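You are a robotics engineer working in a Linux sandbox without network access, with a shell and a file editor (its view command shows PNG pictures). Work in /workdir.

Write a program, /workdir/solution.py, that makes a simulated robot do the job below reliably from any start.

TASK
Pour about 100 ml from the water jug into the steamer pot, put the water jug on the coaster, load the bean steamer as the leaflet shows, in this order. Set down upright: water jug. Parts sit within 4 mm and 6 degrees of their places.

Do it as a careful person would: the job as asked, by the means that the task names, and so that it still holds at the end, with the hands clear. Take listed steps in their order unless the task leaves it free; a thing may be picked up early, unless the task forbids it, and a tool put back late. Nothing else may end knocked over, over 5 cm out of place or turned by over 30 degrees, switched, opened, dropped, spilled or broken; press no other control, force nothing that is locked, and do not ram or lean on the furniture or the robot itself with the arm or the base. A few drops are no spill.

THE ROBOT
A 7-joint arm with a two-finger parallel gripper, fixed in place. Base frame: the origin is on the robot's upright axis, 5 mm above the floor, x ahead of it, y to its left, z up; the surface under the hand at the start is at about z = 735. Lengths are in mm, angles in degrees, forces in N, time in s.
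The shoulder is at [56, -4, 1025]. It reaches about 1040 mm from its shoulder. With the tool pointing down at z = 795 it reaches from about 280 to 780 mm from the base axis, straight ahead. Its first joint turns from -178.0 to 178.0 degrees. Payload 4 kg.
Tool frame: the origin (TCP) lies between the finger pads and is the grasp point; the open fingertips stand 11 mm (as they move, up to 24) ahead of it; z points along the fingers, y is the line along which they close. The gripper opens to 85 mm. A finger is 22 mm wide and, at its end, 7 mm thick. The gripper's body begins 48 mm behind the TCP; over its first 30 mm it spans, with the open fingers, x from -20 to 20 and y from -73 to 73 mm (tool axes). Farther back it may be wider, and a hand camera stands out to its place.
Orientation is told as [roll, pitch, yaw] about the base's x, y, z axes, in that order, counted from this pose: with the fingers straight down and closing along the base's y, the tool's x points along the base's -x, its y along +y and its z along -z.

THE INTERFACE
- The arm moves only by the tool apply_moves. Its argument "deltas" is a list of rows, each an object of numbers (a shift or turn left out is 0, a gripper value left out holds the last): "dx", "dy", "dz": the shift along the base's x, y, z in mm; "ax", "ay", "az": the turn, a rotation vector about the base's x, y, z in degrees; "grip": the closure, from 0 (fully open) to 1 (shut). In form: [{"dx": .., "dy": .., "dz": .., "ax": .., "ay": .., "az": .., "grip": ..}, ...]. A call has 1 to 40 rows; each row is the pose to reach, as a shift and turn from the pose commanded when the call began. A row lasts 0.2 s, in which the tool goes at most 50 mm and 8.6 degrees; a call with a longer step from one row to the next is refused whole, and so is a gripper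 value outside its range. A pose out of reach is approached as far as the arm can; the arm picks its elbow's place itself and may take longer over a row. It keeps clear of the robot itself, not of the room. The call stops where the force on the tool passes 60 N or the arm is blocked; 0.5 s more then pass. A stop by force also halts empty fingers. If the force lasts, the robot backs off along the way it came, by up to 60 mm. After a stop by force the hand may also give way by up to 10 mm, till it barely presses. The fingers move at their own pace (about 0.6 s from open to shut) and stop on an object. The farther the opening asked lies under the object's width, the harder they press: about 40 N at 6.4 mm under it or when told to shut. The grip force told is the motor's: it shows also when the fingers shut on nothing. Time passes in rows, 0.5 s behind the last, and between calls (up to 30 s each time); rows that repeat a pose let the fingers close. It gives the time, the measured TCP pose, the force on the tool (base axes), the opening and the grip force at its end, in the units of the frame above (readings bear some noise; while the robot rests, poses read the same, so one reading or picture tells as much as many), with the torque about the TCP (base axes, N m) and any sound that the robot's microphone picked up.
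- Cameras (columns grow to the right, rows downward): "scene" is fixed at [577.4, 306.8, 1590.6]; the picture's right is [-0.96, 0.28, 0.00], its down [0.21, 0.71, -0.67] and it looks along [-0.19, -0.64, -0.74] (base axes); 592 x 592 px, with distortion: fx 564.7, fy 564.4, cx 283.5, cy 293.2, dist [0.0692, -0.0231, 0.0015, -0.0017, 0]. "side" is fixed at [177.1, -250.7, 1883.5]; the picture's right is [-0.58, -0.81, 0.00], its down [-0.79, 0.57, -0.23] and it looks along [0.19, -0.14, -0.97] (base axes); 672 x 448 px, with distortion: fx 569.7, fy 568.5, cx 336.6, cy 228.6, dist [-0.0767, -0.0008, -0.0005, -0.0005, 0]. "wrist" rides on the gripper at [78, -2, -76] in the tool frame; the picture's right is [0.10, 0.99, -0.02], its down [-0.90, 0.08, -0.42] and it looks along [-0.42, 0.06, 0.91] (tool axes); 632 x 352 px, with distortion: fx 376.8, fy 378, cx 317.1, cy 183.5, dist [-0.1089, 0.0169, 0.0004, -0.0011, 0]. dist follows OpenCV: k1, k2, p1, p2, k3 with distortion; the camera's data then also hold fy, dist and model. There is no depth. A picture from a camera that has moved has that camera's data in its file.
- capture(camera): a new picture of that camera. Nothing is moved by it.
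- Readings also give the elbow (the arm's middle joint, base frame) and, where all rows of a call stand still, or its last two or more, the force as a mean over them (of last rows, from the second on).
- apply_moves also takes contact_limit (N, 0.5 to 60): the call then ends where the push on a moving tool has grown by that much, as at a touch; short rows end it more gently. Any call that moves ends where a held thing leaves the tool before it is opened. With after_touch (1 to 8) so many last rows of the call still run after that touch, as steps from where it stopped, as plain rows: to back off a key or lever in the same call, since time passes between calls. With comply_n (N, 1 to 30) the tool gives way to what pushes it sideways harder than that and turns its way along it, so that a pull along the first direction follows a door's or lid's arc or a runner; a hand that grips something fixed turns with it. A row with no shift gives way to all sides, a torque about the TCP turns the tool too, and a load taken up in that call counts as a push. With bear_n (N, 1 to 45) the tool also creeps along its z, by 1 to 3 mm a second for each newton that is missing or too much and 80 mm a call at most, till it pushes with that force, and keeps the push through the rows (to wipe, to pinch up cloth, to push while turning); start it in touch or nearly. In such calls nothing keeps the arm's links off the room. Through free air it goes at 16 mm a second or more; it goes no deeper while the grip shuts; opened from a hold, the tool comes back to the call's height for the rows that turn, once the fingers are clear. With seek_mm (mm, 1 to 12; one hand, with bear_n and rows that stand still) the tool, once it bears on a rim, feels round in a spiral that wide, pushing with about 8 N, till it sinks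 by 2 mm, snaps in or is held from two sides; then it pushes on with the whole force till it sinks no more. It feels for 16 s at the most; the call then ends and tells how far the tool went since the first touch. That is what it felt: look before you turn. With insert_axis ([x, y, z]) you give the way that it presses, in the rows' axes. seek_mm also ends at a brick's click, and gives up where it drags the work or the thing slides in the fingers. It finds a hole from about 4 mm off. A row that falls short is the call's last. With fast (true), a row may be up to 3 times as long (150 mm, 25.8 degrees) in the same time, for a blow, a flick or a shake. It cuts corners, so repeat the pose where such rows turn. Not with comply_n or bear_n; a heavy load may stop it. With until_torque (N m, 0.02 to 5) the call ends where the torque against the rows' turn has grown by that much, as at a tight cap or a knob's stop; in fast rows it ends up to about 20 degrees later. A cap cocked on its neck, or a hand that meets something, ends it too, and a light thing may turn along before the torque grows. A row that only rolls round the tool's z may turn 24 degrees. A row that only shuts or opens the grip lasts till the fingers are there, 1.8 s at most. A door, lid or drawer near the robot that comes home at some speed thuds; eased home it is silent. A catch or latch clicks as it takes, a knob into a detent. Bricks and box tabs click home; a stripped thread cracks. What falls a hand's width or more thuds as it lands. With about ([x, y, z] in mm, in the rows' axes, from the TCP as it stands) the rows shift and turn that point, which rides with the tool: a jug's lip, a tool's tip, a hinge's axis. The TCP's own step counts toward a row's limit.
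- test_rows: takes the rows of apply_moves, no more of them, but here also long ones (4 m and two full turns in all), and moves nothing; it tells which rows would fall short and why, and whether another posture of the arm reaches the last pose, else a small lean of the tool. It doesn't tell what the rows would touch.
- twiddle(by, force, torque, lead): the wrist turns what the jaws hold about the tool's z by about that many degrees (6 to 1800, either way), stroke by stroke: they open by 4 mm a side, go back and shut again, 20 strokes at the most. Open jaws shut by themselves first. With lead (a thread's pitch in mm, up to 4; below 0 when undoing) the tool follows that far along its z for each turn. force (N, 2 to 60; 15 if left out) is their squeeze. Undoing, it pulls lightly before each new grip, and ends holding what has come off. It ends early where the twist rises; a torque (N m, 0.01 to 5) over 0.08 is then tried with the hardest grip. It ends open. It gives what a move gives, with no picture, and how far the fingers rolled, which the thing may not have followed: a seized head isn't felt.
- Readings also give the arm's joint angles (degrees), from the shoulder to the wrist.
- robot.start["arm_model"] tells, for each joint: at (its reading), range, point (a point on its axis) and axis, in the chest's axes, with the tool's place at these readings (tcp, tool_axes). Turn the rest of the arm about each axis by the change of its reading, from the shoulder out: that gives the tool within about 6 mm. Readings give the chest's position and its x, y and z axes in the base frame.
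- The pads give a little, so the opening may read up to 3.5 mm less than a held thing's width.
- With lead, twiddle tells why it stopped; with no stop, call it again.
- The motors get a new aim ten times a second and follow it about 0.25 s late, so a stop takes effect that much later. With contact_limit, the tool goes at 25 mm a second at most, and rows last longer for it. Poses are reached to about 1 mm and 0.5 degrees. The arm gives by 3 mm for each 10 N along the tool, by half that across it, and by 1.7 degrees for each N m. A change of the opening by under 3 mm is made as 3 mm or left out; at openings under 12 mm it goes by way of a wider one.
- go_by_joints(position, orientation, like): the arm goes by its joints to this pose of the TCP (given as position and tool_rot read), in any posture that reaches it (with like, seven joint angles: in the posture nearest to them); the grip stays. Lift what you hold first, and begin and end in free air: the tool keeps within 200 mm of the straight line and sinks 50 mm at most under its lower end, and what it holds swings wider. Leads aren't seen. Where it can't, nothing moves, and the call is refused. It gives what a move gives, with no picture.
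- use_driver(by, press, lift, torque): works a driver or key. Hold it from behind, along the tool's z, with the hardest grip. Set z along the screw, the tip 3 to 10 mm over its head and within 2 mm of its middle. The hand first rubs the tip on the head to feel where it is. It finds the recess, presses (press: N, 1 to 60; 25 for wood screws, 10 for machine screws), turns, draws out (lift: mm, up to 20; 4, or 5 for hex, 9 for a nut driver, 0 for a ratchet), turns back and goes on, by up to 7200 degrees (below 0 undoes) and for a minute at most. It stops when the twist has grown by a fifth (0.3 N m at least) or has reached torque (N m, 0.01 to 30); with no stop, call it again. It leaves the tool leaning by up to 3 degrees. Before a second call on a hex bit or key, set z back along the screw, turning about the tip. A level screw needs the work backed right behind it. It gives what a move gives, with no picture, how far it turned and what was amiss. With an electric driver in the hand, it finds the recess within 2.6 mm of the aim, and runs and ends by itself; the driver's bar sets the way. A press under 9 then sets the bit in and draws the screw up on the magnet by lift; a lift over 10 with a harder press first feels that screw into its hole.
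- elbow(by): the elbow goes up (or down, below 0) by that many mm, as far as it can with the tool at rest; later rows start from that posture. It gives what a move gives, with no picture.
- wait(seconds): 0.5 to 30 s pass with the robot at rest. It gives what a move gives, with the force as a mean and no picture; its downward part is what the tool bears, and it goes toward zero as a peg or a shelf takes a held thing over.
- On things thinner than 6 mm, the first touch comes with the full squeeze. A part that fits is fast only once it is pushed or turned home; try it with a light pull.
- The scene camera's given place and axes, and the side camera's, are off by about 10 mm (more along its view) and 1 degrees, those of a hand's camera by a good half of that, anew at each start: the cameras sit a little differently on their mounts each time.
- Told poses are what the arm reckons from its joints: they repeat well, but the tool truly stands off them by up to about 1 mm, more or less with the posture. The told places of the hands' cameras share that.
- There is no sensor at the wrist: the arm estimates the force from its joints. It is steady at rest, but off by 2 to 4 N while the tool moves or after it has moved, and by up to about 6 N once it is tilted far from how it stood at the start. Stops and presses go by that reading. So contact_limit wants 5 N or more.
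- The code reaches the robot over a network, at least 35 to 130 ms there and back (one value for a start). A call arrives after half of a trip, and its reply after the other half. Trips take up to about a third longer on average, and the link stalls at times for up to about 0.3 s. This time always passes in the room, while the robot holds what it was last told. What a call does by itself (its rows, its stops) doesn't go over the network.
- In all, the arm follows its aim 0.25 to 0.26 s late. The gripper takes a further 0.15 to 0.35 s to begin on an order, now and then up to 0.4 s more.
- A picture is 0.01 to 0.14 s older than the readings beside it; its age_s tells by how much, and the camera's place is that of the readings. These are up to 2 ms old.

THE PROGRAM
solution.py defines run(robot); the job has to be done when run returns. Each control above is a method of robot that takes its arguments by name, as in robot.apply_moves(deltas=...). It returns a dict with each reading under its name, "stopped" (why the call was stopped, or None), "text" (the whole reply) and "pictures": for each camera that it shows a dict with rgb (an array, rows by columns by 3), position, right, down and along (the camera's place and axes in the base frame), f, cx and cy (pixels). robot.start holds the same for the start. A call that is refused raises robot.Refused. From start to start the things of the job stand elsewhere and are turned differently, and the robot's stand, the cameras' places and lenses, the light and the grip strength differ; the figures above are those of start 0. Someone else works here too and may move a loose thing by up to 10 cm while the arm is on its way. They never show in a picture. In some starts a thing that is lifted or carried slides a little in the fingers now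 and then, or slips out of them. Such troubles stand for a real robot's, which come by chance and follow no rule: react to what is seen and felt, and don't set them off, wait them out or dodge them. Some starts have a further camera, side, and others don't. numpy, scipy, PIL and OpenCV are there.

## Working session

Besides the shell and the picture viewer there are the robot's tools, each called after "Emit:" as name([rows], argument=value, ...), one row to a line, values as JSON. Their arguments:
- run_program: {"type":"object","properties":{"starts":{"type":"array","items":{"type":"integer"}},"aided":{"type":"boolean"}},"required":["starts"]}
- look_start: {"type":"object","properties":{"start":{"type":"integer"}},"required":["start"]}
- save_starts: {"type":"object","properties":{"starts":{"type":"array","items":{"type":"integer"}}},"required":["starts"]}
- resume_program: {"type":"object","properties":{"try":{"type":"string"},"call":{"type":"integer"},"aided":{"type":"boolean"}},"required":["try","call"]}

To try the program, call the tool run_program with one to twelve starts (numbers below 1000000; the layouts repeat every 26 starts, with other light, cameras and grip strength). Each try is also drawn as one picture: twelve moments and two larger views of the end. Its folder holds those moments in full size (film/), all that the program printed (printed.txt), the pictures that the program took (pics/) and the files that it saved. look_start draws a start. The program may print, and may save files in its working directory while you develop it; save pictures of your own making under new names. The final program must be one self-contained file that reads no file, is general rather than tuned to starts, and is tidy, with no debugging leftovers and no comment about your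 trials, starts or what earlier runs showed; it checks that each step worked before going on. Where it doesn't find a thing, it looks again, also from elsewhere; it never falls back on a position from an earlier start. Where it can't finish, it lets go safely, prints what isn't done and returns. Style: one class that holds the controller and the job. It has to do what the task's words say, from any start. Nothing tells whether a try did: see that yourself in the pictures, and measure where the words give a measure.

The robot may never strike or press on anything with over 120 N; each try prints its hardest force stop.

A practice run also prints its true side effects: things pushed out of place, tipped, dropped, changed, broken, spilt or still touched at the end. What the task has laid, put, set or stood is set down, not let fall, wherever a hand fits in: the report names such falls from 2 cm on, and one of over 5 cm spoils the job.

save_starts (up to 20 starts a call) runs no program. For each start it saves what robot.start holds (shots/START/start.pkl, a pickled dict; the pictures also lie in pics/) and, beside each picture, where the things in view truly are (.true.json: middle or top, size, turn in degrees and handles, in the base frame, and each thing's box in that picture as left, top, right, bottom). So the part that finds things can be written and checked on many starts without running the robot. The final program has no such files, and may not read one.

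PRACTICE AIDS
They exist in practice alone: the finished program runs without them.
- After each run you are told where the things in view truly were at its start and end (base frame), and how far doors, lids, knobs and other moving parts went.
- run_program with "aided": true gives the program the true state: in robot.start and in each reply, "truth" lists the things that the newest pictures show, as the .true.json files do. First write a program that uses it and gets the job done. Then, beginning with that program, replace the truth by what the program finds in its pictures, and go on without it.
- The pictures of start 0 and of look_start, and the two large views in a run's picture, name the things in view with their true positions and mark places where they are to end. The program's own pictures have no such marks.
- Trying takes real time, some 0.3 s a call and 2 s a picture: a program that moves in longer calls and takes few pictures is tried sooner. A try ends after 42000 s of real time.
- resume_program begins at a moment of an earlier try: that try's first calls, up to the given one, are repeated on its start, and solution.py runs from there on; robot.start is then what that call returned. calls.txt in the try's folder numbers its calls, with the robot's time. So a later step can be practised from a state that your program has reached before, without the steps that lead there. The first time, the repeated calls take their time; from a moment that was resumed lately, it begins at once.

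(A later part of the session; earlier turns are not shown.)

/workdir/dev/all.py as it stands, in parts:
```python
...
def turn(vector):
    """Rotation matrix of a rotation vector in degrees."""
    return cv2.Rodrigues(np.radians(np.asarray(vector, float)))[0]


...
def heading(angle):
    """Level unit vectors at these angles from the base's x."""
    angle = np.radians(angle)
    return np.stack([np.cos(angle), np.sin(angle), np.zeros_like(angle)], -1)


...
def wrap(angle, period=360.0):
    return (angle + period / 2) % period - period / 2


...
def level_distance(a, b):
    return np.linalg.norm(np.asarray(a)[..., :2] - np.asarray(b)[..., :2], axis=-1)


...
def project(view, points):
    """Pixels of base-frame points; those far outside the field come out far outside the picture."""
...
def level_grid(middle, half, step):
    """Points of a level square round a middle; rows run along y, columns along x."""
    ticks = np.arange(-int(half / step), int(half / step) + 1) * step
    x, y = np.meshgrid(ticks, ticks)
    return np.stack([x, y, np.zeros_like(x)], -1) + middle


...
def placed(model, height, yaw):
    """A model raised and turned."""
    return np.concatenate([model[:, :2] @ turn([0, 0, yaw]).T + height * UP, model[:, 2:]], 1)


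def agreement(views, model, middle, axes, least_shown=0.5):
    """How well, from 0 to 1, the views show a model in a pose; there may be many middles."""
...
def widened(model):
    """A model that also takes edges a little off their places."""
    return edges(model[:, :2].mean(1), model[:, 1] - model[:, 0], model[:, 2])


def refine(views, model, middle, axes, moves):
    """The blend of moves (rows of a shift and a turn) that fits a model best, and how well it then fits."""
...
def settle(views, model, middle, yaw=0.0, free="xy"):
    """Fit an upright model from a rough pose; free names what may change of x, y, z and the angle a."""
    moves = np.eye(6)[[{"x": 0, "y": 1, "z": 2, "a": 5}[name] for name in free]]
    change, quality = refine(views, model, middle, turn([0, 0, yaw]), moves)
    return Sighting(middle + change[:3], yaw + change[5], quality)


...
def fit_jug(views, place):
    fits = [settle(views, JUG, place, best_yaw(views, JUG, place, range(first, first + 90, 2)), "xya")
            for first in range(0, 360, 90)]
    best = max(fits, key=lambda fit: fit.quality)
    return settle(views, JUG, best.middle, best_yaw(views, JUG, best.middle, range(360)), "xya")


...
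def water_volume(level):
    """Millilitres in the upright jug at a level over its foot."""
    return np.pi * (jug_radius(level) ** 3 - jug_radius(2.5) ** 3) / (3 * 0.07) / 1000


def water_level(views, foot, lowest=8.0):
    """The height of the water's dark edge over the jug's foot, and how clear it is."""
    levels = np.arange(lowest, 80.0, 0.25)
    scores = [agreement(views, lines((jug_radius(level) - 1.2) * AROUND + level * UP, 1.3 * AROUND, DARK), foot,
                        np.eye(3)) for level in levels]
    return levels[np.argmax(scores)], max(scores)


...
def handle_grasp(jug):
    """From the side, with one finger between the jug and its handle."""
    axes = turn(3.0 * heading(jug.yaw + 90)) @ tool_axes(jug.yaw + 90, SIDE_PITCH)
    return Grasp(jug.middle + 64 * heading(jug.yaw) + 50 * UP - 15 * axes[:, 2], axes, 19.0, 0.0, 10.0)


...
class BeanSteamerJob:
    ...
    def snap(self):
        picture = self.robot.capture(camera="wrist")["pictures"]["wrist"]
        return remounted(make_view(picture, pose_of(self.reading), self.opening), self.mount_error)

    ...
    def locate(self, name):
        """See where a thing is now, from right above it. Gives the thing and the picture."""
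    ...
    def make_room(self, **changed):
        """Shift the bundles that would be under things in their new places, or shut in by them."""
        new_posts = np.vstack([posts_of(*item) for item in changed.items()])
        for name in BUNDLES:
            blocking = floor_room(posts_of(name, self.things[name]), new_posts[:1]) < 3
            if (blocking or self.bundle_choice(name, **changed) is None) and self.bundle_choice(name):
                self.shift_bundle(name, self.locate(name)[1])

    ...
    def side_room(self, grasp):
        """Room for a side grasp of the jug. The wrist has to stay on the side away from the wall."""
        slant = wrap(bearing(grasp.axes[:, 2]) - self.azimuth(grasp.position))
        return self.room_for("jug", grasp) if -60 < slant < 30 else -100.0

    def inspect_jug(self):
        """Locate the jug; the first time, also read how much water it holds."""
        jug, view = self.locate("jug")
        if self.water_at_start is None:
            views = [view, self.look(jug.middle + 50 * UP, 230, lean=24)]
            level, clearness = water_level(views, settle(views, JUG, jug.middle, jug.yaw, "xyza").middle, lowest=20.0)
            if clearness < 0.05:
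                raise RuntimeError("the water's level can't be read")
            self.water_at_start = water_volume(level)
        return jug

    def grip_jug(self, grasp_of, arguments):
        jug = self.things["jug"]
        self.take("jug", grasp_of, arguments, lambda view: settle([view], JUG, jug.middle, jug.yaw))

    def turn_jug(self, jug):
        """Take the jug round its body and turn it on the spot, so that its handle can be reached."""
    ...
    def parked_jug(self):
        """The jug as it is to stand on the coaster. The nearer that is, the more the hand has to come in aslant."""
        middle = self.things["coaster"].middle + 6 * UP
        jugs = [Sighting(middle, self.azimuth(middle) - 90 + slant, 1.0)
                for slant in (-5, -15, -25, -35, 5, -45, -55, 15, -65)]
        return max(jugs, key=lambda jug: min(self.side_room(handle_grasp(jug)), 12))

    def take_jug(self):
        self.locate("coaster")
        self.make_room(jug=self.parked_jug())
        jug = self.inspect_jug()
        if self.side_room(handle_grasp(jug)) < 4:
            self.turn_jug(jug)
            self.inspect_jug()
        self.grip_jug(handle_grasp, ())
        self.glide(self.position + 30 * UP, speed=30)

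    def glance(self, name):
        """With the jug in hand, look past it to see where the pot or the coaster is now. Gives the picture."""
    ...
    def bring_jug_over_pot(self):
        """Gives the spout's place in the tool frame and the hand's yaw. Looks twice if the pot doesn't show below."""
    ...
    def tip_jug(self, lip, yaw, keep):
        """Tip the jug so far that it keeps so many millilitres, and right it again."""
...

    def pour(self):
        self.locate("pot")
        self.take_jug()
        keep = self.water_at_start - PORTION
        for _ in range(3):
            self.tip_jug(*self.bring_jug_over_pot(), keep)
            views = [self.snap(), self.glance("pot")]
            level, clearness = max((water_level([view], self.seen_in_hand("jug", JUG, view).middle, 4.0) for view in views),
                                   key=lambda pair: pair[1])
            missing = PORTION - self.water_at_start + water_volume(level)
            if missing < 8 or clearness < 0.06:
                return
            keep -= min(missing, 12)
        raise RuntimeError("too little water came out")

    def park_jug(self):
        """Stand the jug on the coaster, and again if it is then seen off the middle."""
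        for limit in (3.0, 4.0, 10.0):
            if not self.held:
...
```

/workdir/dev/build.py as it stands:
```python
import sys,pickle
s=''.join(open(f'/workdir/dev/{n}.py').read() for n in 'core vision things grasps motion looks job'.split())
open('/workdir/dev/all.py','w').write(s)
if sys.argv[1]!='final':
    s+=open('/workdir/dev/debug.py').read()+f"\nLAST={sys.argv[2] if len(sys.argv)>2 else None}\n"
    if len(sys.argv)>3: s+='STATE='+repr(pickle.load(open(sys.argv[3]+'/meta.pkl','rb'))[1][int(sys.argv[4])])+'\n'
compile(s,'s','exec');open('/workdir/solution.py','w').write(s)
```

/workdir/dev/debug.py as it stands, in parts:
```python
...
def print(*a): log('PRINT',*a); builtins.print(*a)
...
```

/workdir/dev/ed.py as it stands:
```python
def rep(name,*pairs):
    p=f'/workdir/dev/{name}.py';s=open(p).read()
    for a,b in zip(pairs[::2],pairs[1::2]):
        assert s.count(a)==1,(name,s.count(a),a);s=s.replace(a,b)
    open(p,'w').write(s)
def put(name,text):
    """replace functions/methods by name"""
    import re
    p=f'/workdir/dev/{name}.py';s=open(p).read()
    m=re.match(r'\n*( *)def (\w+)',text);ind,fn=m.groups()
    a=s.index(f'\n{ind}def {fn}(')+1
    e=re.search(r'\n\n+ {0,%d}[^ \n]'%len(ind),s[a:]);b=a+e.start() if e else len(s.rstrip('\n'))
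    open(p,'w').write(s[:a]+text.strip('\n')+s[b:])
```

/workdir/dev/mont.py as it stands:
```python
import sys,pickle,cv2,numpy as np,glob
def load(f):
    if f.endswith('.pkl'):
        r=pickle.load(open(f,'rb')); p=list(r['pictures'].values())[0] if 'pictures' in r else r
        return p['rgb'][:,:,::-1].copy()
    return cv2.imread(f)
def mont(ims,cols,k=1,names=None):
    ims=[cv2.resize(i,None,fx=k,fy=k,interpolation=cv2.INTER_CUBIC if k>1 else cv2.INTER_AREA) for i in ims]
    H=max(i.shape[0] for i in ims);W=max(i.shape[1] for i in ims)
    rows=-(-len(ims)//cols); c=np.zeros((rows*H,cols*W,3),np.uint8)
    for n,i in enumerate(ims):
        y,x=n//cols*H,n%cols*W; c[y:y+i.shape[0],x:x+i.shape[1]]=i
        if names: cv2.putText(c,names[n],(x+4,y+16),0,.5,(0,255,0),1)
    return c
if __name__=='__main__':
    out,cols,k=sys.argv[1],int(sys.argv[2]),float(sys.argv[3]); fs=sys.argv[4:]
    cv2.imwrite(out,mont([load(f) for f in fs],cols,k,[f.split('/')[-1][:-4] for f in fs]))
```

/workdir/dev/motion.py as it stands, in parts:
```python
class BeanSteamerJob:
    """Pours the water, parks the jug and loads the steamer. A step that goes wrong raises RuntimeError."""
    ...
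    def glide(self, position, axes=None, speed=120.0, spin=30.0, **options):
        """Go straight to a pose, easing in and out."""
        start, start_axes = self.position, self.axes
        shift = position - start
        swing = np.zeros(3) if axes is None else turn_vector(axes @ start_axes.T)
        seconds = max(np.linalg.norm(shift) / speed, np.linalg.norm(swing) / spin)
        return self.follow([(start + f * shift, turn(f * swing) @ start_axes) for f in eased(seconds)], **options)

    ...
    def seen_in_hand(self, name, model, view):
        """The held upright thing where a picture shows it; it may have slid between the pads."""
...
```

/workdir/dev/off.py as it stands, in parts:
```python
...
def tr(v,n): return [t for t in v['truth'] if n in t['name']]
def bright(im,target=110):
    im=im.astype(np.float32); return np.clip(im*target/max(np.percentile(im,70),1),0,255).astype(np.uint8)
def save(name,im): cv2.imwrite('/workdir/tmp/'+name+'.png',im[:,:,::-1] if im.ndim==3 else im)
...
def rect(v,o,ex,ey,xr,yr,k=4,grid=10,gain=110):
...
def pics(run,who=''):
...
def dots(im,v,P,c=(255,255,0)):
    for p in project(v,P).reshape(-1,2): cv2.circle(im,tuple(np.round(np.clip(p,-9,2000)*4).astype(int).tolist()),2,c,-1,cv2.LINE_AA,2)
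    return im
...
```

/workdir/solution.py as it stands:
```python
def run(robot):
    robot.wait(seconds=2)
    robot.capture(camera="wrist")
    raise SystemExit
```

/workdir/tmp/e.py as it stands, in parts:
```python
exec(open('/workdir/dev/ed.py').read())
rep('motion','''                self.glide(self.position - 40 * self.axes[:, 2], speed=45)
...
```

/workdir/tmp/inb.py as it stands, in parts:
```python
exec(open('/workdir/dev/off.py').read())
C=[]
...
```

Emit:
resume_program(try="018_start85", call=193)

```text
start 85: the program ran to its end; ended at 355 s after 2 calls; force stops 0; side effects: the hand isn't clear of st jug; picture: runs/021_start85/film.png
truly, at the start (base frame, mm): water jug middle [611.0, -493.0, 787.0], turned -124.0 degrees; steamer pot middle [581.0, -99.0, 775.0], turned -88.0 degrees; coaster middle [467.0, -473.0, 743.0], turned -125.0 degrees; steamer basket middle [607.0, 111.0, 770.0], turned -113.0 degrees; steamer lid middle [677.0, 318.0, 768.0], turned -124.0 degrees; steamer divider middle [534.0, -325.0, 768.0], turned 169.0 degrees; steamer divider middle [535.0, -368.0, 768.0], turned 170.0 degrees; green bean bundle middle [380.0, -228.0, 751.0], turned 23.0 degrees; green bean bundle middle [527.0, -563.0, 751.0], turned -95.0 degrees; green bean bundle middle [611.0, -283.0, 759.0], turned 24.0 degrees; green bean bundle middle [702.0, -271.0, 751.0], turned -37.0 degrees
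truly, at the end (base frame, mm): water jug middle [456.0, -474.0, 793.0], turned -166.0 degrees; steamer pot middle [581.0, -99.0, 775.0], turned -88.0 degrees; coaster middle [468.0, -473.0, 743.0], turned -125.0 degrees; steamer basket middle [607.0, 111.0, 770.0], turned -113.0 degrees; steamer lid middle [677.0, 318.0, 768.0], turned -124.0 degrees; steamer divider middle [534.0, -325.0, 768.0], turned 169.0 degrees; steamer divider middle [535.0, -368.0, 768.0], turned 170.0 degrees; green bean bundle middle [380.0, -228.0, 751.0], turned 23.0 degrees; green bean bundle middle [527.0, -563.0, 751.0], turned -95.0 degrees; green bean bundle middle [611.0, -283.0, 759.0], turned 24.0 degrees; green bean bundle middle [702.0, -271.0, 751.0], turned -37.0 degrees; small cutting board middle [551.0, -308.0, 751.0], turned -115.0 degrees
```

Emit:
resume_program(try="018_start85", call=198)

```text
start 85: the program ran to its end; ended at 368 s after 2 calls; force stops 0; side effects: none; picture: runs/022_start85/film.png
truly, at the start (base frame, mm): water jug middle [611.0, -493.0, 787.0], turned -124.0 degrees; steamer pot middle [581.0, -99.0, 775.0], turned -88.0 degrees; coaster middle [467.0, -473.0, 743.0], turned -125.0 degrees; steamer basket middle [607.0, 111.0, 770.0], turned -113.0 degrees; steamer lid middle [677.0, 318.0, 768.0], turned -124.0 degrees; steamer divider middle [534.0, -325.0, 768.0], turned 169.0 degrees; steamer divider middle [535.0, -368.0, 768.0], turned 170.0 degrees; green bean bundle middle [380.0, -228.0, 751.0], turned 23.0 degrees; green bean bundle middle [527.0, -563.0, 751.0], turned -95.0 degrees; green bean bundle middle [611.0, -283.0, 759.0], turned 24.0 degrees; green bean bundle middle [702.0, -271.0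, 751.0], turned -37.0 degrees
truly, at the end (base frame, mm): water jug middle [455.0, -477.0, 793.0], turned -164.0 degrees; steamer pot middle [581.0, -99.0, 775.0], turned -88.0 degrees; coaster middle [467.0, -473.0, 743.0], turned -125.0 degrees; steamer basket middle [607.0, 111.0, 770.0], turned -113.0 degrees; steamer lid middle [677.0, 318.0, 768.0], turned -124.0 degrees; steamer divider middle [534.0, -325.0, 768.0], turned 169.0 degrees; steamer divider middle [535.0, -368.0, 768.0], turned 170.0 degrees; green bean bundle middle [380.0, -228.0, 751.0], turned 23.0 degrees; green bean bundle middle [527.0, -563.0, 751.0], turned -95.0 degrees; green bean bundle middle [611.0, -283.0, 759.0], turned 24.0 degrees; green bean bundle middle [702.0, -271.0, 751.0], turned -37.0 degrees; small cutting board middle [551.0, -308.0, 751.0], turned -115.0 degrees
```

```bash
cd /workdir && python3 dev/build.py dev && python3 - <<'E'
exec(open('dev/off.py').read())
import os
ims=[]
for r in sorted(glob.glob('runs/01[3-8]*')):
    try: V=pics(os.path.basename(r),'park_jug/locate')
    except Exception as e: continue
    for v in V[-1:]:
        j=tr(v,'coaster')
        if not j: continue
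        c=np.array(j[0]['centre'])
        im=rect(v,c,X,Y,(-100,100),(-100,100),k=1.0,grid=0)
        cv2.putText(im,r[5:].replace('start',''),(2,12),0,0.4,(255,255,255));ims.append(im)
print(len(ims))
while len(ims)%6: ims.append(ims[0]*0)
save('a',np.vstack([np.hstack(ims[i:i+6]) for i in range(0,len(ims),6)]))
E
```

```text
23
```

View /workdir/tmp/a.png

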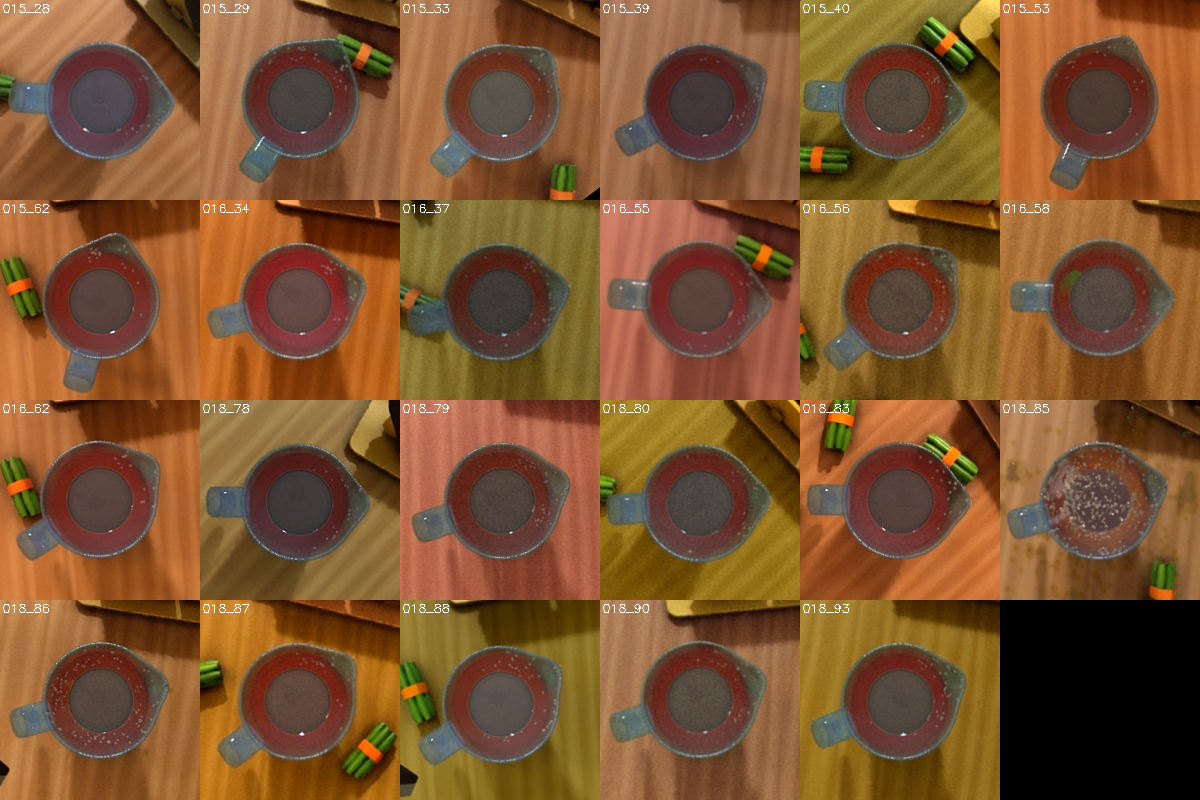

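```bash
cd /workdir && cat > tmp/wl.py <<'E'
exec(open('dev/off.py').read())
import os
ims=[]
J=BeanSteamerJob.__new__(BeanSteamerJob)
for r in sorted(glob.glob('runs/01[5-8]*')):
    try: V=pics(os.path.basename(r),'^pour/(snap|glance/snap)')
    except Exception as e: continue
    out=[]
    for v in V:
        J.things=v['things'];J.held=Grasp(*v['held'])
        try: s=J.seen_in_hand('jug',JUG,v)
        except Exception: out.append('x');continue
        l,c=water_level([v],s.middle,4.0);out.append(f'{water_volume(l):.0f}({c:.2f})')
    W=pics(os.path.basename(r),'park_jug/locate')
    for v in W[:1]:
        u=tr(v,'jug')[0];c=np.array(u['centre']);c[2]=v['table']+6
        s=fit_jug([v],c-11.3*heading(u['yaw']));l,c=water_level([v],s.middle,4.0);out.append(f'| top {water_volume(l):.0f}({c:.2f})')
    if out: print(r[5:],*out)
    for v in pics(os.path.basename(r),'inspect_jug/look')[:1]:
        if '018' in r:
            p=project(v,np.array(tr(v,'jug')[0]['centre'])).astype(int)
            ims.append(cv2.resize(bright(v['rgb'])[max(p[1]-130,0):,p[0]-100:p[0]+100][:200],(250,250)))
save('a',np.vstack([np.hstack(ims[i:i+5]) for i in range(0,10,5)]))
E
python3 tmp/wl.py
```

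```text
015_start28 35(0.05) 28(0.05) | top 19(0.12)
015_start29 22(0.13) 24(0.13) | top 20(0.17)
015_start33 24(0.07) 267(0.05) | top 19(0.16)
015_start34 268(0.09) 26(0.07) 21(0.12) 20(0.07)
015_start37 22(0.11) 23(0.11)
015_start39 20(0.09) 15(0.07) | top 20(0.16)
015_start40 18(0.08) 12(0.04) | top 21(0.21)
015_start53 132(0.06) 12(0.09) | top 18(0.15)
015_start62 21(0.15) 23(0.11) | top 20(0.17)
016_start34 20(0.13) 27(0.12) | top 19(0.19)
016_start37 25(0.13) 20(0.08) | top 18(0.12)
016_start55 17(0.08) 19(0.11) | top 15(0.10)
016_start56 22(0.10) 23(0.13) | top 19(0.13)
016_start58 19(0.10) 20(0.12) | top 88(0.08)
016_start62 22(0.14) 20(0.09) | top 19(0.17)
018_start78 19(0.12) 28(0.06) | top 19(0.19)
018_start79 24(0.17) 24(0.18) | top 20(0.19)
018_start80 19(0.13) 34(0.06) | top 20(0.14)
018_start83 21(0.16) 19(0.08) | top 21(0.21)
018_start85 33(0.06) 31(0.04) 91(0.06) 22(0.04) | top 11(0.15)
018_start86 33(0.08) 24(0.06) 83(0.05) 12(0.04) | top 13(0.18)
018_start87 22(0.09) 22(0.08) | top 21(0.12)
018_start88 29(0.06) 9(0.04) 81(0.04) 10(0.05) | top 15(0.13)
018_start90 28(0.05) 276(0.04) | top 18(0.11)
018_start93 26(0.05) 23(0.06) | top 18(0.14)
```

View /workdir/tmp/a.png

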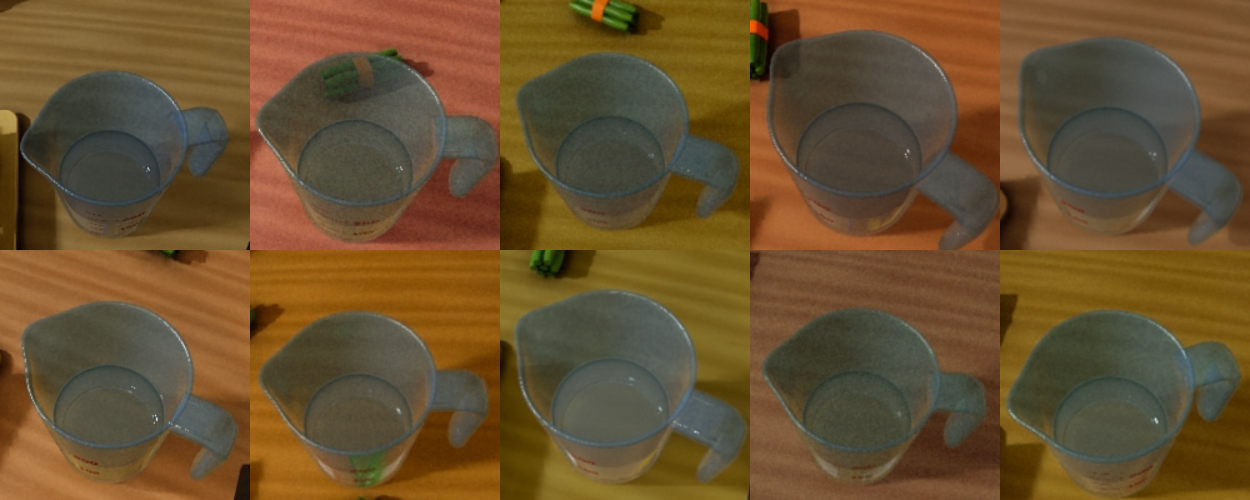

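```bash
cd /workdir && python3 - <<'E'
exec(open('dev/ed.py').read())
put('job','''
    def take_jug(self):
        jug = self.inspect_jug()
        if self.side_room(handle_grasp(jug)) < 4:
            self.turn_jug(jug)
            self.inspect_jug()
        self.grip_jug(handle_grasp, ())
        self.glide(self.position + 30 * UP, speed=30)
''')
put('job','''
    def pour(self):
        """Pour the portion; tip further only if two pictures clearly show too much left in the jug."""
        self.locate("pot")
        self.locate("coaster")
        self.make_room(jug=self.parked_jug())
        self.take_jug()
        keep = self.water_at_start - PORTION
        for _ in range(3):
            self.tip_jug(*self.bring_jug_over_pot(), keep)
            level, clearness = np.min([water_level([view], self.seen_in_hand("jug", JUG, view).middle, 4.0)
                                       for view in (self.snap(), self.glance("pot"))], axis=0)
            missing = PORTION - self.water_at_start + water_volume(level)
            if missing < 10 or clearness < 0.07:
                return
            keep -= min(missing, 12)
        raise RuntimeError("too little water came out")
''')
rep('job','''            jug, view = self.locate("jug")
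            if level_distance(jug.middle, settle([view], COASTER, self.things["coaster"].middle).middle) < limit:
''','''            jug, view = self.locate("jug")
            if level_distance(jug.middle, goal.middle) < limit and coaster_shows(view, self.things["coaster"].middle):
''')
E
for s in 88 90; do awk '/===== 12/,0' runs/018_start$s/log.txt | grep -E '^  =|PIC|PRINT|STOP' | dev/f 170 | head -24; echo; done
```

```text
#506 PIC86 close_lid/locate/inspect_round/look/picture_from/snap
 = inspect_round lid (<[558.5 589.1 738.8] 0.0 q0.75>, view) err [ 0.5 0.1 -1.2] 12.0 tilt 0
 = choose lid (49.76, 16) 
#512 PIC87 close_lid/take/snap
 = take lid None <[558.4 589.3 738.8] 0.0 q0.76>err [ 0.4 0.3 -1.2] 12.0 tilt 0
#520 PIC88 close_lid/snap
 = INHAND SLID lid [-3. -1.1 4.3] tilt 4
 = close_lid fit_divided_basket <[604.9 158.1 798.8] 167.2 q0.33> 
 = seen_in_hand lid <[596.6 154.9 866.9] -33.4 q0.54> 
#522 feel/glide t 947.5 [610.7, 159.7, 923.2] [0.2, 16.5, -163.7] F [2.0, -0.2, -1.6] w 35.2 38.3 STOP touch r15
 = lower -1.73 
#527 feel/glide t 958.4 [605.5, 158.0, 938.0] [0.0, 0.2, -164.0] F [2.3, 1.3, -0.7] w 0.0 28.7 STOP touch r15
#529 feel/glide t 961.9 [605.6, 158.1, 938.1] [-0.1, 0.3, -164.0] F [2.0, -1.1, 1.1] w 0.0 28.9 STOP touch r7
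 = lower 5.66 
 = press 5.66 
#533 PIC89 close_lid/locate/inspect_round/look/picture_from/snap
 = inspect_round lid (<[616.6 163.4 856.5] 0.0 q0.56>, view) err [ 5.6 2.4 12.5] -44.0 tilt 8
PRINT Trying to put on the lid: the lid sits askew.
#537 PIC90 close_lid/locate/inspect_round/look/picture_from/snap
 = inspect_round lid (<[616.9 163.8 856.5] 0.0 q0.56>, view) err [ 5.9 2.8 12.5] -44.0 tilt 8
 = choose lid (16.39, 0) 
#540 PIC91 close_lid/take/snap
 = take lid None <[613.4 162.4 856.5] 0.0 q0.54>err [ 2.4 1.4 12.5] -44.0 tilt 8
#548 PIC92 close_lid/snap

#460 PIC80 close_lid/locate/inspect_round/look/picture_from/snap
 = inspect_round lid (<[639.5 340.5 736. ] 0.0 q0.71>, view) err [ 0.5 0.5 -1. ] -6.0 tilt 0
 = choose lid (30.43, 0) 
#465 PIC81 close_lid/take/snap
 = take lid None <[639.3 339.6 736. ] 0.0 q0.71>err [ 0.3 -0.4 -1. ] -6.0 tilt 0
#473 PIC82 close_lid/snap
 = INHAND lid [-0.4 -0.5 2.3] tilt 2
 = close_lid fit_divided_basket <[629.9 -84.4 796. ] 5.2 q0.31> 
 = seen_in_hand lid <[618.4 -82.5 868.3] -36.9 q0.56> 
#475 feel/glide t 831.9 [643.2, -86.7, 916.2] [0.6, 0.4, 171.6] F [-0.8, -0.9, -1.7] w 35.6 23.9 STOP touch r17
 = lower -1.34 
#480 feel/glide t 842.0 [631.7, -85.3, 934.7] [-0.3, 0.0, 171.6] F [-0.7, -1.9, 0.4] w 0.0 18.8 STOP touch r15
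#482 feel/glide t 845.4 [631.3, -85.6, 934.6] [0.2, 0.0, 171.1] F [-0.3, -1.2, 0.9] w 0.0 19.4 STOP touch r7
 = lower 4.96 
 = press 4.96 
#486 PIC83 close_lid/locate/inspect_round/look/picture_from/snap
 = inspect_round lid (<[637.4 -85. 853. ] 0.0 q0.57>, view) err [-4.6 -0. 18. ] 33.0 tilt 10
PRINT Trying to put on the lid: the lid sits askew.
#490 PIC84 close_lid/locate/inspect_round/look/picture_from/snap
 = inspect_round lid (<[637.5 -84.7 853. ] 0.0 q0.56>, view) err [-4.5 0.3 18. ] 33.0 tilt 10
 = choose lid (-8.35, 0) 
#493 PIC85 close_lid/take/snap
PRINT Trying to put on the lid: the lid isn't where it was seen.
#498 PIC86 close_lid/locate/inspect_round/look/picture_from/snap
```

```bash
cd /workdir && python3 - <<'E'
exec(open('dev/off.py').read())
ims=[]
for r,ii in (('88',(87,88,89)),('90',(81,82,83)),('93',None)):
    for v in pics('018*'+r,'close_lid'):
        if (v['i'] in ii if ii else v['held']):
            im=bright(v['rgb']);u=tr(v,'lid')[0];print(r,v['i'],u['centre'],u['foot_top_z'],u['size'],v['pose'][0])
            if v['held']:
                c=np.array(u['centre'])-28*UP
                dots(im,v,LID[::3,:2].mean(1)+c)
            ims.append(im)
ims=[ims[i] for i in (0,1,2,4,5,6)]
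save('a',np.vstack([np.hstack(ims[i:i+2]) for i in range(0,6,2)]))
E
```

```text
88 87 [558.0, 589.0, 768.0] [740.0, 796.0] [166.0, 166.0, 56.0] [546.  573.8 853.4]
88 88 [603.0, 158.0, 907.0] [872.0, 943.0] [166.0, 166.0, 56.0] [602.1 156.4 941. ]
88 89 [611.0, 161.0, 885.0] [844.0, 926.0] [166.0, 166.0, 56.0] [ 573.6  152.8 1035.6]
90 81 [639.0, 340.0, 765.0] [737.0, 793.0] [166.0, 166.0, 56.0] [639.5 340.2 854.1]
90 82 [631.0, -83.0, 907.0] [875.0, 939.0] [166.0, 166.0, 56.0] [630.8 -84.1 937.8]
90 83 [642.0, -85.0, 882.0] [835.0, 929.0] [166.0, 166.0, 56.0] [ 586.4  -79.  1043.5]
93 98 [661.0, -31.0, 909.0] [880.0, 939.0] [166.0, 166.0, 56.0] [659.7 -30.8 938.6]
```

View /workdir/tmp/a.png

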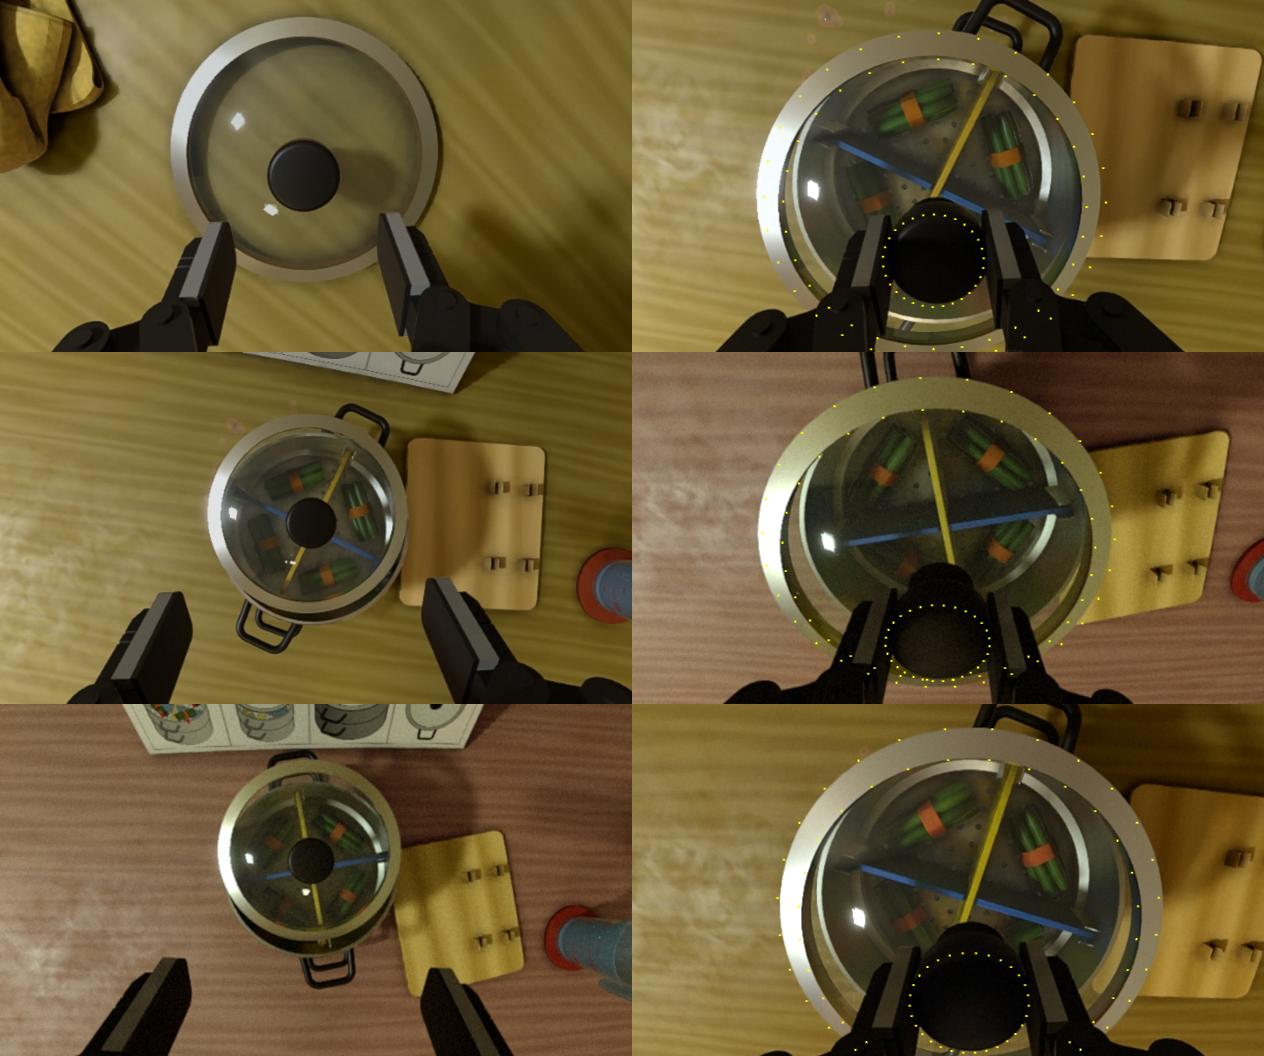

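```bash
cd /workdir && cat > tmp/lid.py <<'E'
exec(open('dev/off.py').read())
import os,time
def fit_leaning_lid(view, knobs):
    model = placed(LID, -46, 0)
    leans = [turn([x, y, 0]) for x in range(-12, 13, 2) for y in range(-12, 13, 2) if np.hypot(x, y) < 13]
    scores = np.array([agreement([view], widened(model)[::2], knobs, lean) for lean in leans])
    fits = []
    for row, column in zip(*np.unravel_index(np.argsort(-scores, axis=None)[:3], scores.shape)):
        change, quality = refine([view], model, knobs[column], leans[row], np.eye(6)[:5])
        fits.append((knobs[column] + change[:3], turn(change[3:]) @ leans[row], quality))
    return max(fits, key=lambda fit: fit[2])
for r in sorted(glob.glob('runs/01[5-8]*')):
    try: V=pics(os.path.basename(r),'close_lid')
    except Exception as e: continue
    for v in V:
        u=tr(v,'lid')
        if not u: continue
        u=u[0];t=time.time()
        if v['held']:
            p,R=v['pose'];K=np.array([p+R@[x,0,12+z] for x in range(-10,11,2) for z in range(-6,9,2)])
        elif sys.argv[1:] and u['centre'][2]>v['table']+80: K=level_grid(v['things']['lid'].middle+46*UP,12,2).reshape(-1,3)
        else: continue
        if bool(v['held'])==bool(sys.argv[1:]): continue
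        k,A,q=fit_leaning_lid(v,K)
        print(r[5:],v['i'],'err',(k-18*A[:,2]-u['centre']).round(1),'tilt %.1f/%d q%.2f'%(np.degrees(np.arccos(A[2,2])),u['tilt'],q),(R.T@(k-p)).round(1) if v['held'] else '')
print(time.time()-t)
E
python3 tmp/lid.py
```

```text
015_start28 80 err [-0.3  0.4  1. ] tilt 2.5/3 q0.67 [ 0.5  0.1 16. ]
015_start29 82 err [-1.1  1.4  1.3] tilt 2.2/0 q0.69 [-1.5 -0.4 10.7]
015_start33 75 err [-1.5 -0.9  1.3] tilt 1.9/0 q0.74 [-1.4  0.6 10.8]
015_start39 87 err [-0.5 -0.6  1.4] tilt 1.9/0 q0.67 [-0.5 -0.5 10.4]
015_start40 77 err [ 0.3  1.2 -0.2] tilt 1.4/0 q0.72 [-1.4 -1.5 10.9]
015_start53 84 err [-1.6 -0.6  1.6] tilt 1.5/0 q0.72 [-0.9  0.3 10.2]
015_start62 84 err [ 1.7  0.  -0.3] tilt 1.6/0 q0.74 [ 1.1  0.4 11.1]
016_start34 89 err [ 1.5 -0.5  0.4] tilt 3.0/3 q0.80 [ 0.5  0.9 14.9]
016_start37 82 err [ 1.2 -0.4  0.3] tilt 0.5/0 q0.77 [-0.2  0.2 12. ]
016_start55 85 err [ 0.1 -0.5 -0.4] tilt 0.2/0 q0.65 [-0.3  0.2 11.6]
016_start56 86 err [ 0.4  1.3 -0.2] tilt 0.5/0 q0.69 [ 0.5 -0.9 11.7]
016_start58 96 err [ 0.7 -0.1 -0.4] tilt 0.8/0 q0.73 [ 0.8  0.2 11.7]
018_start78 75 err [ 0.1 -0.1  0.1] tilt 0.2/0 q0.67 [ 1.  -0.4 12.1]
018_start80 71 err [ 0.4 -0.8 -0.1] tilt 1.9/0 q0.76 [ 2.5  0.1 12.1]
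018_start85 82 err [-0.3  0.1  0.3] tilt 1.0/0 q0.66 [ 0.9  0.3 12.3]
018_start86 76 err [ 0.7  0.1 -1. ] tilt 1.0/0 q0.81 [ 0.6 -0.1 11.6]
018_start88 88 err [ 1.9  0.3 -0.1] tilt 3.0/4 q0.74 [-1.6 -0.1 16.4]
018_start88 92 err [ 0.1 -1.2 -0.5] tilt 7.6/8 q0.65 [-4.   0.7 12.6]
018_start88 96 err [ 1.  -0.6 -0.7] tilt 9.4/10 q0.65 [-2.2  0.  12.1]
018_start88 100 err [ 0.7 -0.2 -1. ] tilt 9.7/10 q0.64 [-1.7  0.3 11.7]
018_start90 82 err [ 0.6 -0.4 -0.3] tilt 1.9/2 q0.68 [ 0.6 -0.3 13.1]
018_start93 98 err [ 1.4 -0.5  0.3] tilt 2.3/1 q0.75 [ 1.8  0.1 11.6]
4.76837158203125e-06
```

```bash
cd /workdir && python3 tmp/lid.py top; awk '/===== 12/,0' runs/016_start55/log.txt | tail -22 | dev/f 150; python3 - <<'E'
exec(open('dev/off.py').read())
import os
for r in sorted(glob.glob('runs/01[5-8]*')):
    try: V=pics(os.path.basename(r),'insert_div|check_b|close_lid')
    except Exception as e: continue
    o=[]
    for v in V:
        b,p=tr(v,'basket'),tr(v,'pot')
        if b and p:
            x=(v['name'].split()[1][:3],int(wrap(b[0]['yaw']-p[0]['yaw'],90)))
            if not o or o[-1]!=x:o.append(x)
    print(r[5:],' '.join(f'{a}{b}' for a,b in o),end='; ')
E
```

```text
015_start28 81 err [-0.2  0.2  1.4] tilt 0.1/0 q0.69 
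015_start29 83 err [-0.   1.  -0.8] tilt 0.1/0 q0.71 
015_start33 76 err [ 0.2 -0.1 -0.3] tilt 0.1/0 q0.75 
015_start39 88 err [ 0.5 -0.5  0.9] tilt 0.7/0 q0.71 
015_start40 78 err [-1.  -0.6 -1.1] tilt 0.1/0 q0.75 
015_start53 85 err [-0.6 -0.9  0.4] tilt 0.1/0 q0.73 
015_start62 85 err [ 0.2  1.  -0.2] tilt 0.5/0 q0.73 
016_start34 90 err [-0.6 -0.1 -0.1] tilt 0.0/0 q0.76 
016_start37 83 err [ 0.5 -0.1 -0.3] tilt 0.1/0 q0.71 
016_start55 86 err [ 0.3 -0.1 -0.8] tilt 0.0/0 q0.68 
016_start56 87 err [0.7 1.1 0. ] tilt 0.0/0 q0.72 
016_start58 97 err [-0.5 -0.2 -0.2] tilt 0.1/0 q0.70 
018_start78 76 err [-0.9  0.3 -0.1] tilt 0.6/0 q0.73 
018_start80 72 err [ 0.3 -0.5  0.3] tilt 0.2/0 q0.74 
018_start85 83 err [-0.4  0.2  0.4] tilt 0.2/0 q0.70 
018_start86 77 err [ 0.2  0.8 -1.1] tilt 0.1/0 q0.74 
018_start87 77 err [-0.5 -0.5 -0.1] tilt 0.1/0 q0.74 
018_start88 89 err [ 1.3  0.  -0.2] tilt 7.4/8 q0.73 
018_start88 90 err [ 1.6  0.4 -0.3] tilt 7.1/8 q0.73 
018_start88 91 err [ 1.1 -0.2 -1.2] tilt 7.2/8 q0.72 
018_start88 93 err [ 1.1 -0.5 -0.2] tilt 9.6/10 q0.73 
018_start88 94 err [ 1.1 -0.3 -0.1] tilt 9.4/10 q0.73 
018_start88 95 err [ 0.7 -0.9 -0.9] tilt 9.2/10 q0.73 
018_start88 97 err [0.9 0.3 0.3] tilt 9.8/10 q0.74 
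018_start88 98 err [0.9 0.3 0.1] tilt 9.5/10 q0.74 
018_start88 99 err [ 1.  -0.5 -0.9] tilt 9.3/10 q0.73 
018_start88 101 err [ 0.8 -0.2  0.1] tilt 9.7/10 q0.74 
018_start90 83 err [-0.   0.1  0.2] tilt 9.4/10 q0.72 
018_start90 84 err [-0.   0.3  0. ] tilt 9.3/10 q0.72 
018_start90 85 err [-0.4 -0.  -0.6] tilt 9.1/10 q0.69 
018_start90 86 err [-0.2  0.2 -0.1] tilt 9.2/10 q0.72 
018_start90 87 err [-0.2 -0.1 -0.6] tilt 9.0/10 q0.70 
018_start90 88 err [-0.1  0.3 -0. ] tilt 9.3/10 q0.72 
018_start90 89 err [-0.3 -0.2 -0.7] tilt 9.1/10 q0.70 
018_start93 99 err [ 0.5 -1.8  0.2] tilt 0.1/0 q0.75 
0.5786871910095215
#509 travel/sweep t 898.1 [587.3, -85.0, 958.5] [-0.3, 0.1, 170.6] F [0.0, 0.3, -3.4] w 35.7 23.5 
#510 travel/glide t 899.1 [588.3, -86.5, 946.2] [-0.3, 0.1, 170.6] F [0.1, -0.7, -2.3] w 35.7 23.9 
#511 PIC85 close_lid/snap
 = INHAND lid [-0.2 0.4 -0. ] tilt 0
 = close_lid fit_divided_basket <[587.4 -84.7 803.7] 163.8 q0.27> 
 = seen_in_hand lid <[588.3 -86.4 888.6] -36.2 q0.65> 
#512 close_lid/glide t 900.8 [587.5, -84.2, 935.5] [-0.3, 0.1, 170.6] F [0.0, -0.6, -2.0] w 35.7 23.2 
#513 feel/glide t 904.5 [588.1, -84.7, 914.2] [0.0, 0.1, 170.6] F [-0.6, 0.0, -3.4] w 35.7 23.1 STOP touch r16
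 = lower 0.89 
#514 release/set_opening t 905.7 [587.6, -85.3, 914.7] [0.1, 0.1, 170.6] F [-1.5, 0.3, -0.8] w 55.6 0.1 
#515 release/glide t 908.4 [587.4, -85.2, 974.3] [0.0, 0.1, 170.6] F [0.1, 0.2, -0.8] w 55.6 0.1 
#516 press/glide t 909.4 [588.4, -85.0, 967.8] [0.0, 0.1, 170.6] F [0.2, -0.9, -0.8] w 55.6 0.1 
#517 press/set_opening t 910.9 [588.3, -85.0, 967.9] [0.0, 0.1, 170.6] F [0.2, -0.8, -0.8] w 0.0 17.9 
#518 feel/glide t 914.7 [587.7, -84.7, 937.6] [0.2, 0.0, 170.9] F [-0.5, -1.1, 0.8] w 0.0 18.6 STOP touch r16
 = lower 2.28 
#519 press/glide t 916.0 [587.8, -85.4, 967.8] [-0.2, -0.3, 170.9] F [-1.1, -0.4, -1.1] w 0.0 18.0 
 = press 2.28 
#520 travel/sweep t 917.8 [542.1, -77.2, 1044.0] [0.2, 23.6, 170.9] F [0.3, -0.2, -0.5] w 0.0 18.4 
#521 picture_from/set_opening t 919.5 [542.4, -77.1, 1043.7] [0.3, 23.6, 171.0] F [1.6, -1.1, -0.5] w 85.3 0.1 
#522 PIC86 close_lid/locate/inspect_round/look/picture_from/snap
 = inspect_round lid (<[588.3 -85.1 858. ] 0.0 q0.67>, view) err [ 0.3 -0.1 1. ] -42.0 tilt 0
PRINT The water is poured, the jug is on the coaster and the steamer is loaded.
015_start28 ins0 ins-1 che0 clo0; 015_start29 ins0 che0 clo0; 015_start33 ins0 che0 clo0; 015_start34 ; 015_start37 ; 015_start39 ins0 che0 clo0; 015_start40 ins0 che0 clo0; 015_start53 ins0 che0 clo0; 015_start58 ; 015_start62 ins0 che0 clo0; 016_start34 ins0 che0 clo0; 016_start37 ins0 che0 clo0; 016_start55 ins0 che0 clo0 clo3; 016_start56 ins1 che1 clo1; 016_start58 ins1 che1 clo1; 016_start62 ins0; 017_start56 ; 018_start78 ins0 che0 clo0; 018_start79 ; 018_start80 ins0 che0 clo0 clo-1; 018_start83 ; 018_start85 ins0 che0 clo0; 018_start86 ins0 che0 clo0; 018_start87 ins1 clo1; 018_start88 ins0 che-6 clo-6 clo-5; 018_start90 ins0 che0 clo0; 018_start93 ins0 che3 clo3; 
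```

```bash
cd /workdir && python3 - <<'E'
exec(open('dev/off.py').read())
for r in ('018*88','018*93','016*55'):
    last=None
    for v in pics(r,'insert_div|bundle|close_lid'):
        b,p=tr(v,'basket'),tr(v,'pot')
        if b:
            x=(b[0]['centre'][:2],b[0]['yaw'])
            if x!=last: print(r,v['name'],x,[(u['centre'][:2],u['yaw']) for u in p])
            last=x
E
```

```text
018*88 21 find_things ([616.0, 362.0], -83.0) [([602.0, 160.0], -99.0)]
018*88 49 insert_divider ([602.0, 162.0], -99.0) [([602.0, 160.0], -99.0)]
018*88 52 insert_divider ([603.0, 162.0], -99.0) [([602.0, 160.0], -99.0)]
018*88 64 load_bundle ([605.0, 158.0], -103.0) [([604.0, 158.0], -97.0)]
018*88 66 load_bundle ([605.0, 157.0], -103.0) [([604.0, 158.0], -97.0)]
018*88 71 load_bundle ([605.0, 158.0], -103.0) [([604.0, 158.0], -97.0)]
018*88 84 check_bundles ([605.0, 159.0], -103.0) [([604.0, 158.0], -97.0)]
018*88 89 close_lid ([605.0, 157.0], -102.0) [([604.0, 158.0], -97.0)]
018*88 92 close_lid ([604.0, 158.0], -102.0) [([604.0, 158.0], -97.0)]
018*88 93 close_lid ([605.0, 158.0], -102.0) [([604.0, 158.0], -97.0)]
018*88 97 close_lid ([605.0, 159.0], -102.0) [([604.0, 158.0], -97.0)]
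018*88 100 close_lid ([605.0, 158.0], -102.0) [([604.0, 158.0], -97.0)]
018*88 101 close_lid ([604.0, 159.0], -102.0) [([604.0, 158.0], -97.0)]
018*93 21 find_things ([649.0, 172.0], -87.0) [([661.0, -34.0], -113.0)]
018*93 51 insert_divider ([661.0, -33.0], -113.0) [([661.0, -34.0], -113.0)]
018*93 61 load_bundle ([661.0, -34.0], -113.0) [([661.0, -34.0], -113.0)]
018*93 70 load_bundle ([662.0, -34.0], -113.0) [([661.0, -34.0], -113.0)]
018*93 77 load_bundle ([662.0, -35.0], -113.0) [([661.0, -34.0], -113.0)]
018*93 83 load_bundle ([661.0, -31.0], -113.0) [([661.0, -30.0], -116.0)]
016*55 21 find_things ([591.0, 134.0], -92.0) [([586.0, -84.0], -106.0)]
016*55 49 insert_divider ([587.0, -83.0], -106.0) [([586.0, -84.0], -106.0)]
016*55 52 insert_divider ([588.0, -84.0], -106.0) [([586.0, -84.0], -106.0)]
016*55 60 load_bundle ([589.0, -83.0], -106.0) [([587.0, -84.0], -106.0)]
016*55 62 load_bundle ([588.0, -84.0], -106.0) [([587.0, -84.0], -106.0)]
016*55 63 load_bundle ([589.0, -83.0], -106.0) [([587.0, -84.0], -106.0)]
016*55 69 load_bundle ([587.0, -82.0], -106.0) [([587.0, -84.0], -106.0)]
016*55 75 load_bundle ([589.0, -83.0], -106.0) [([587.0, -84.0], -106.0)]
016*55 81 load_bundle ([588.0, -85.0], -106.0) [([587.0, -84.0], -106.0)]
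016*55 86 close_lid ([587.0, -86.0], -103.0) [([588.0, -85.0], -106.0)]
```

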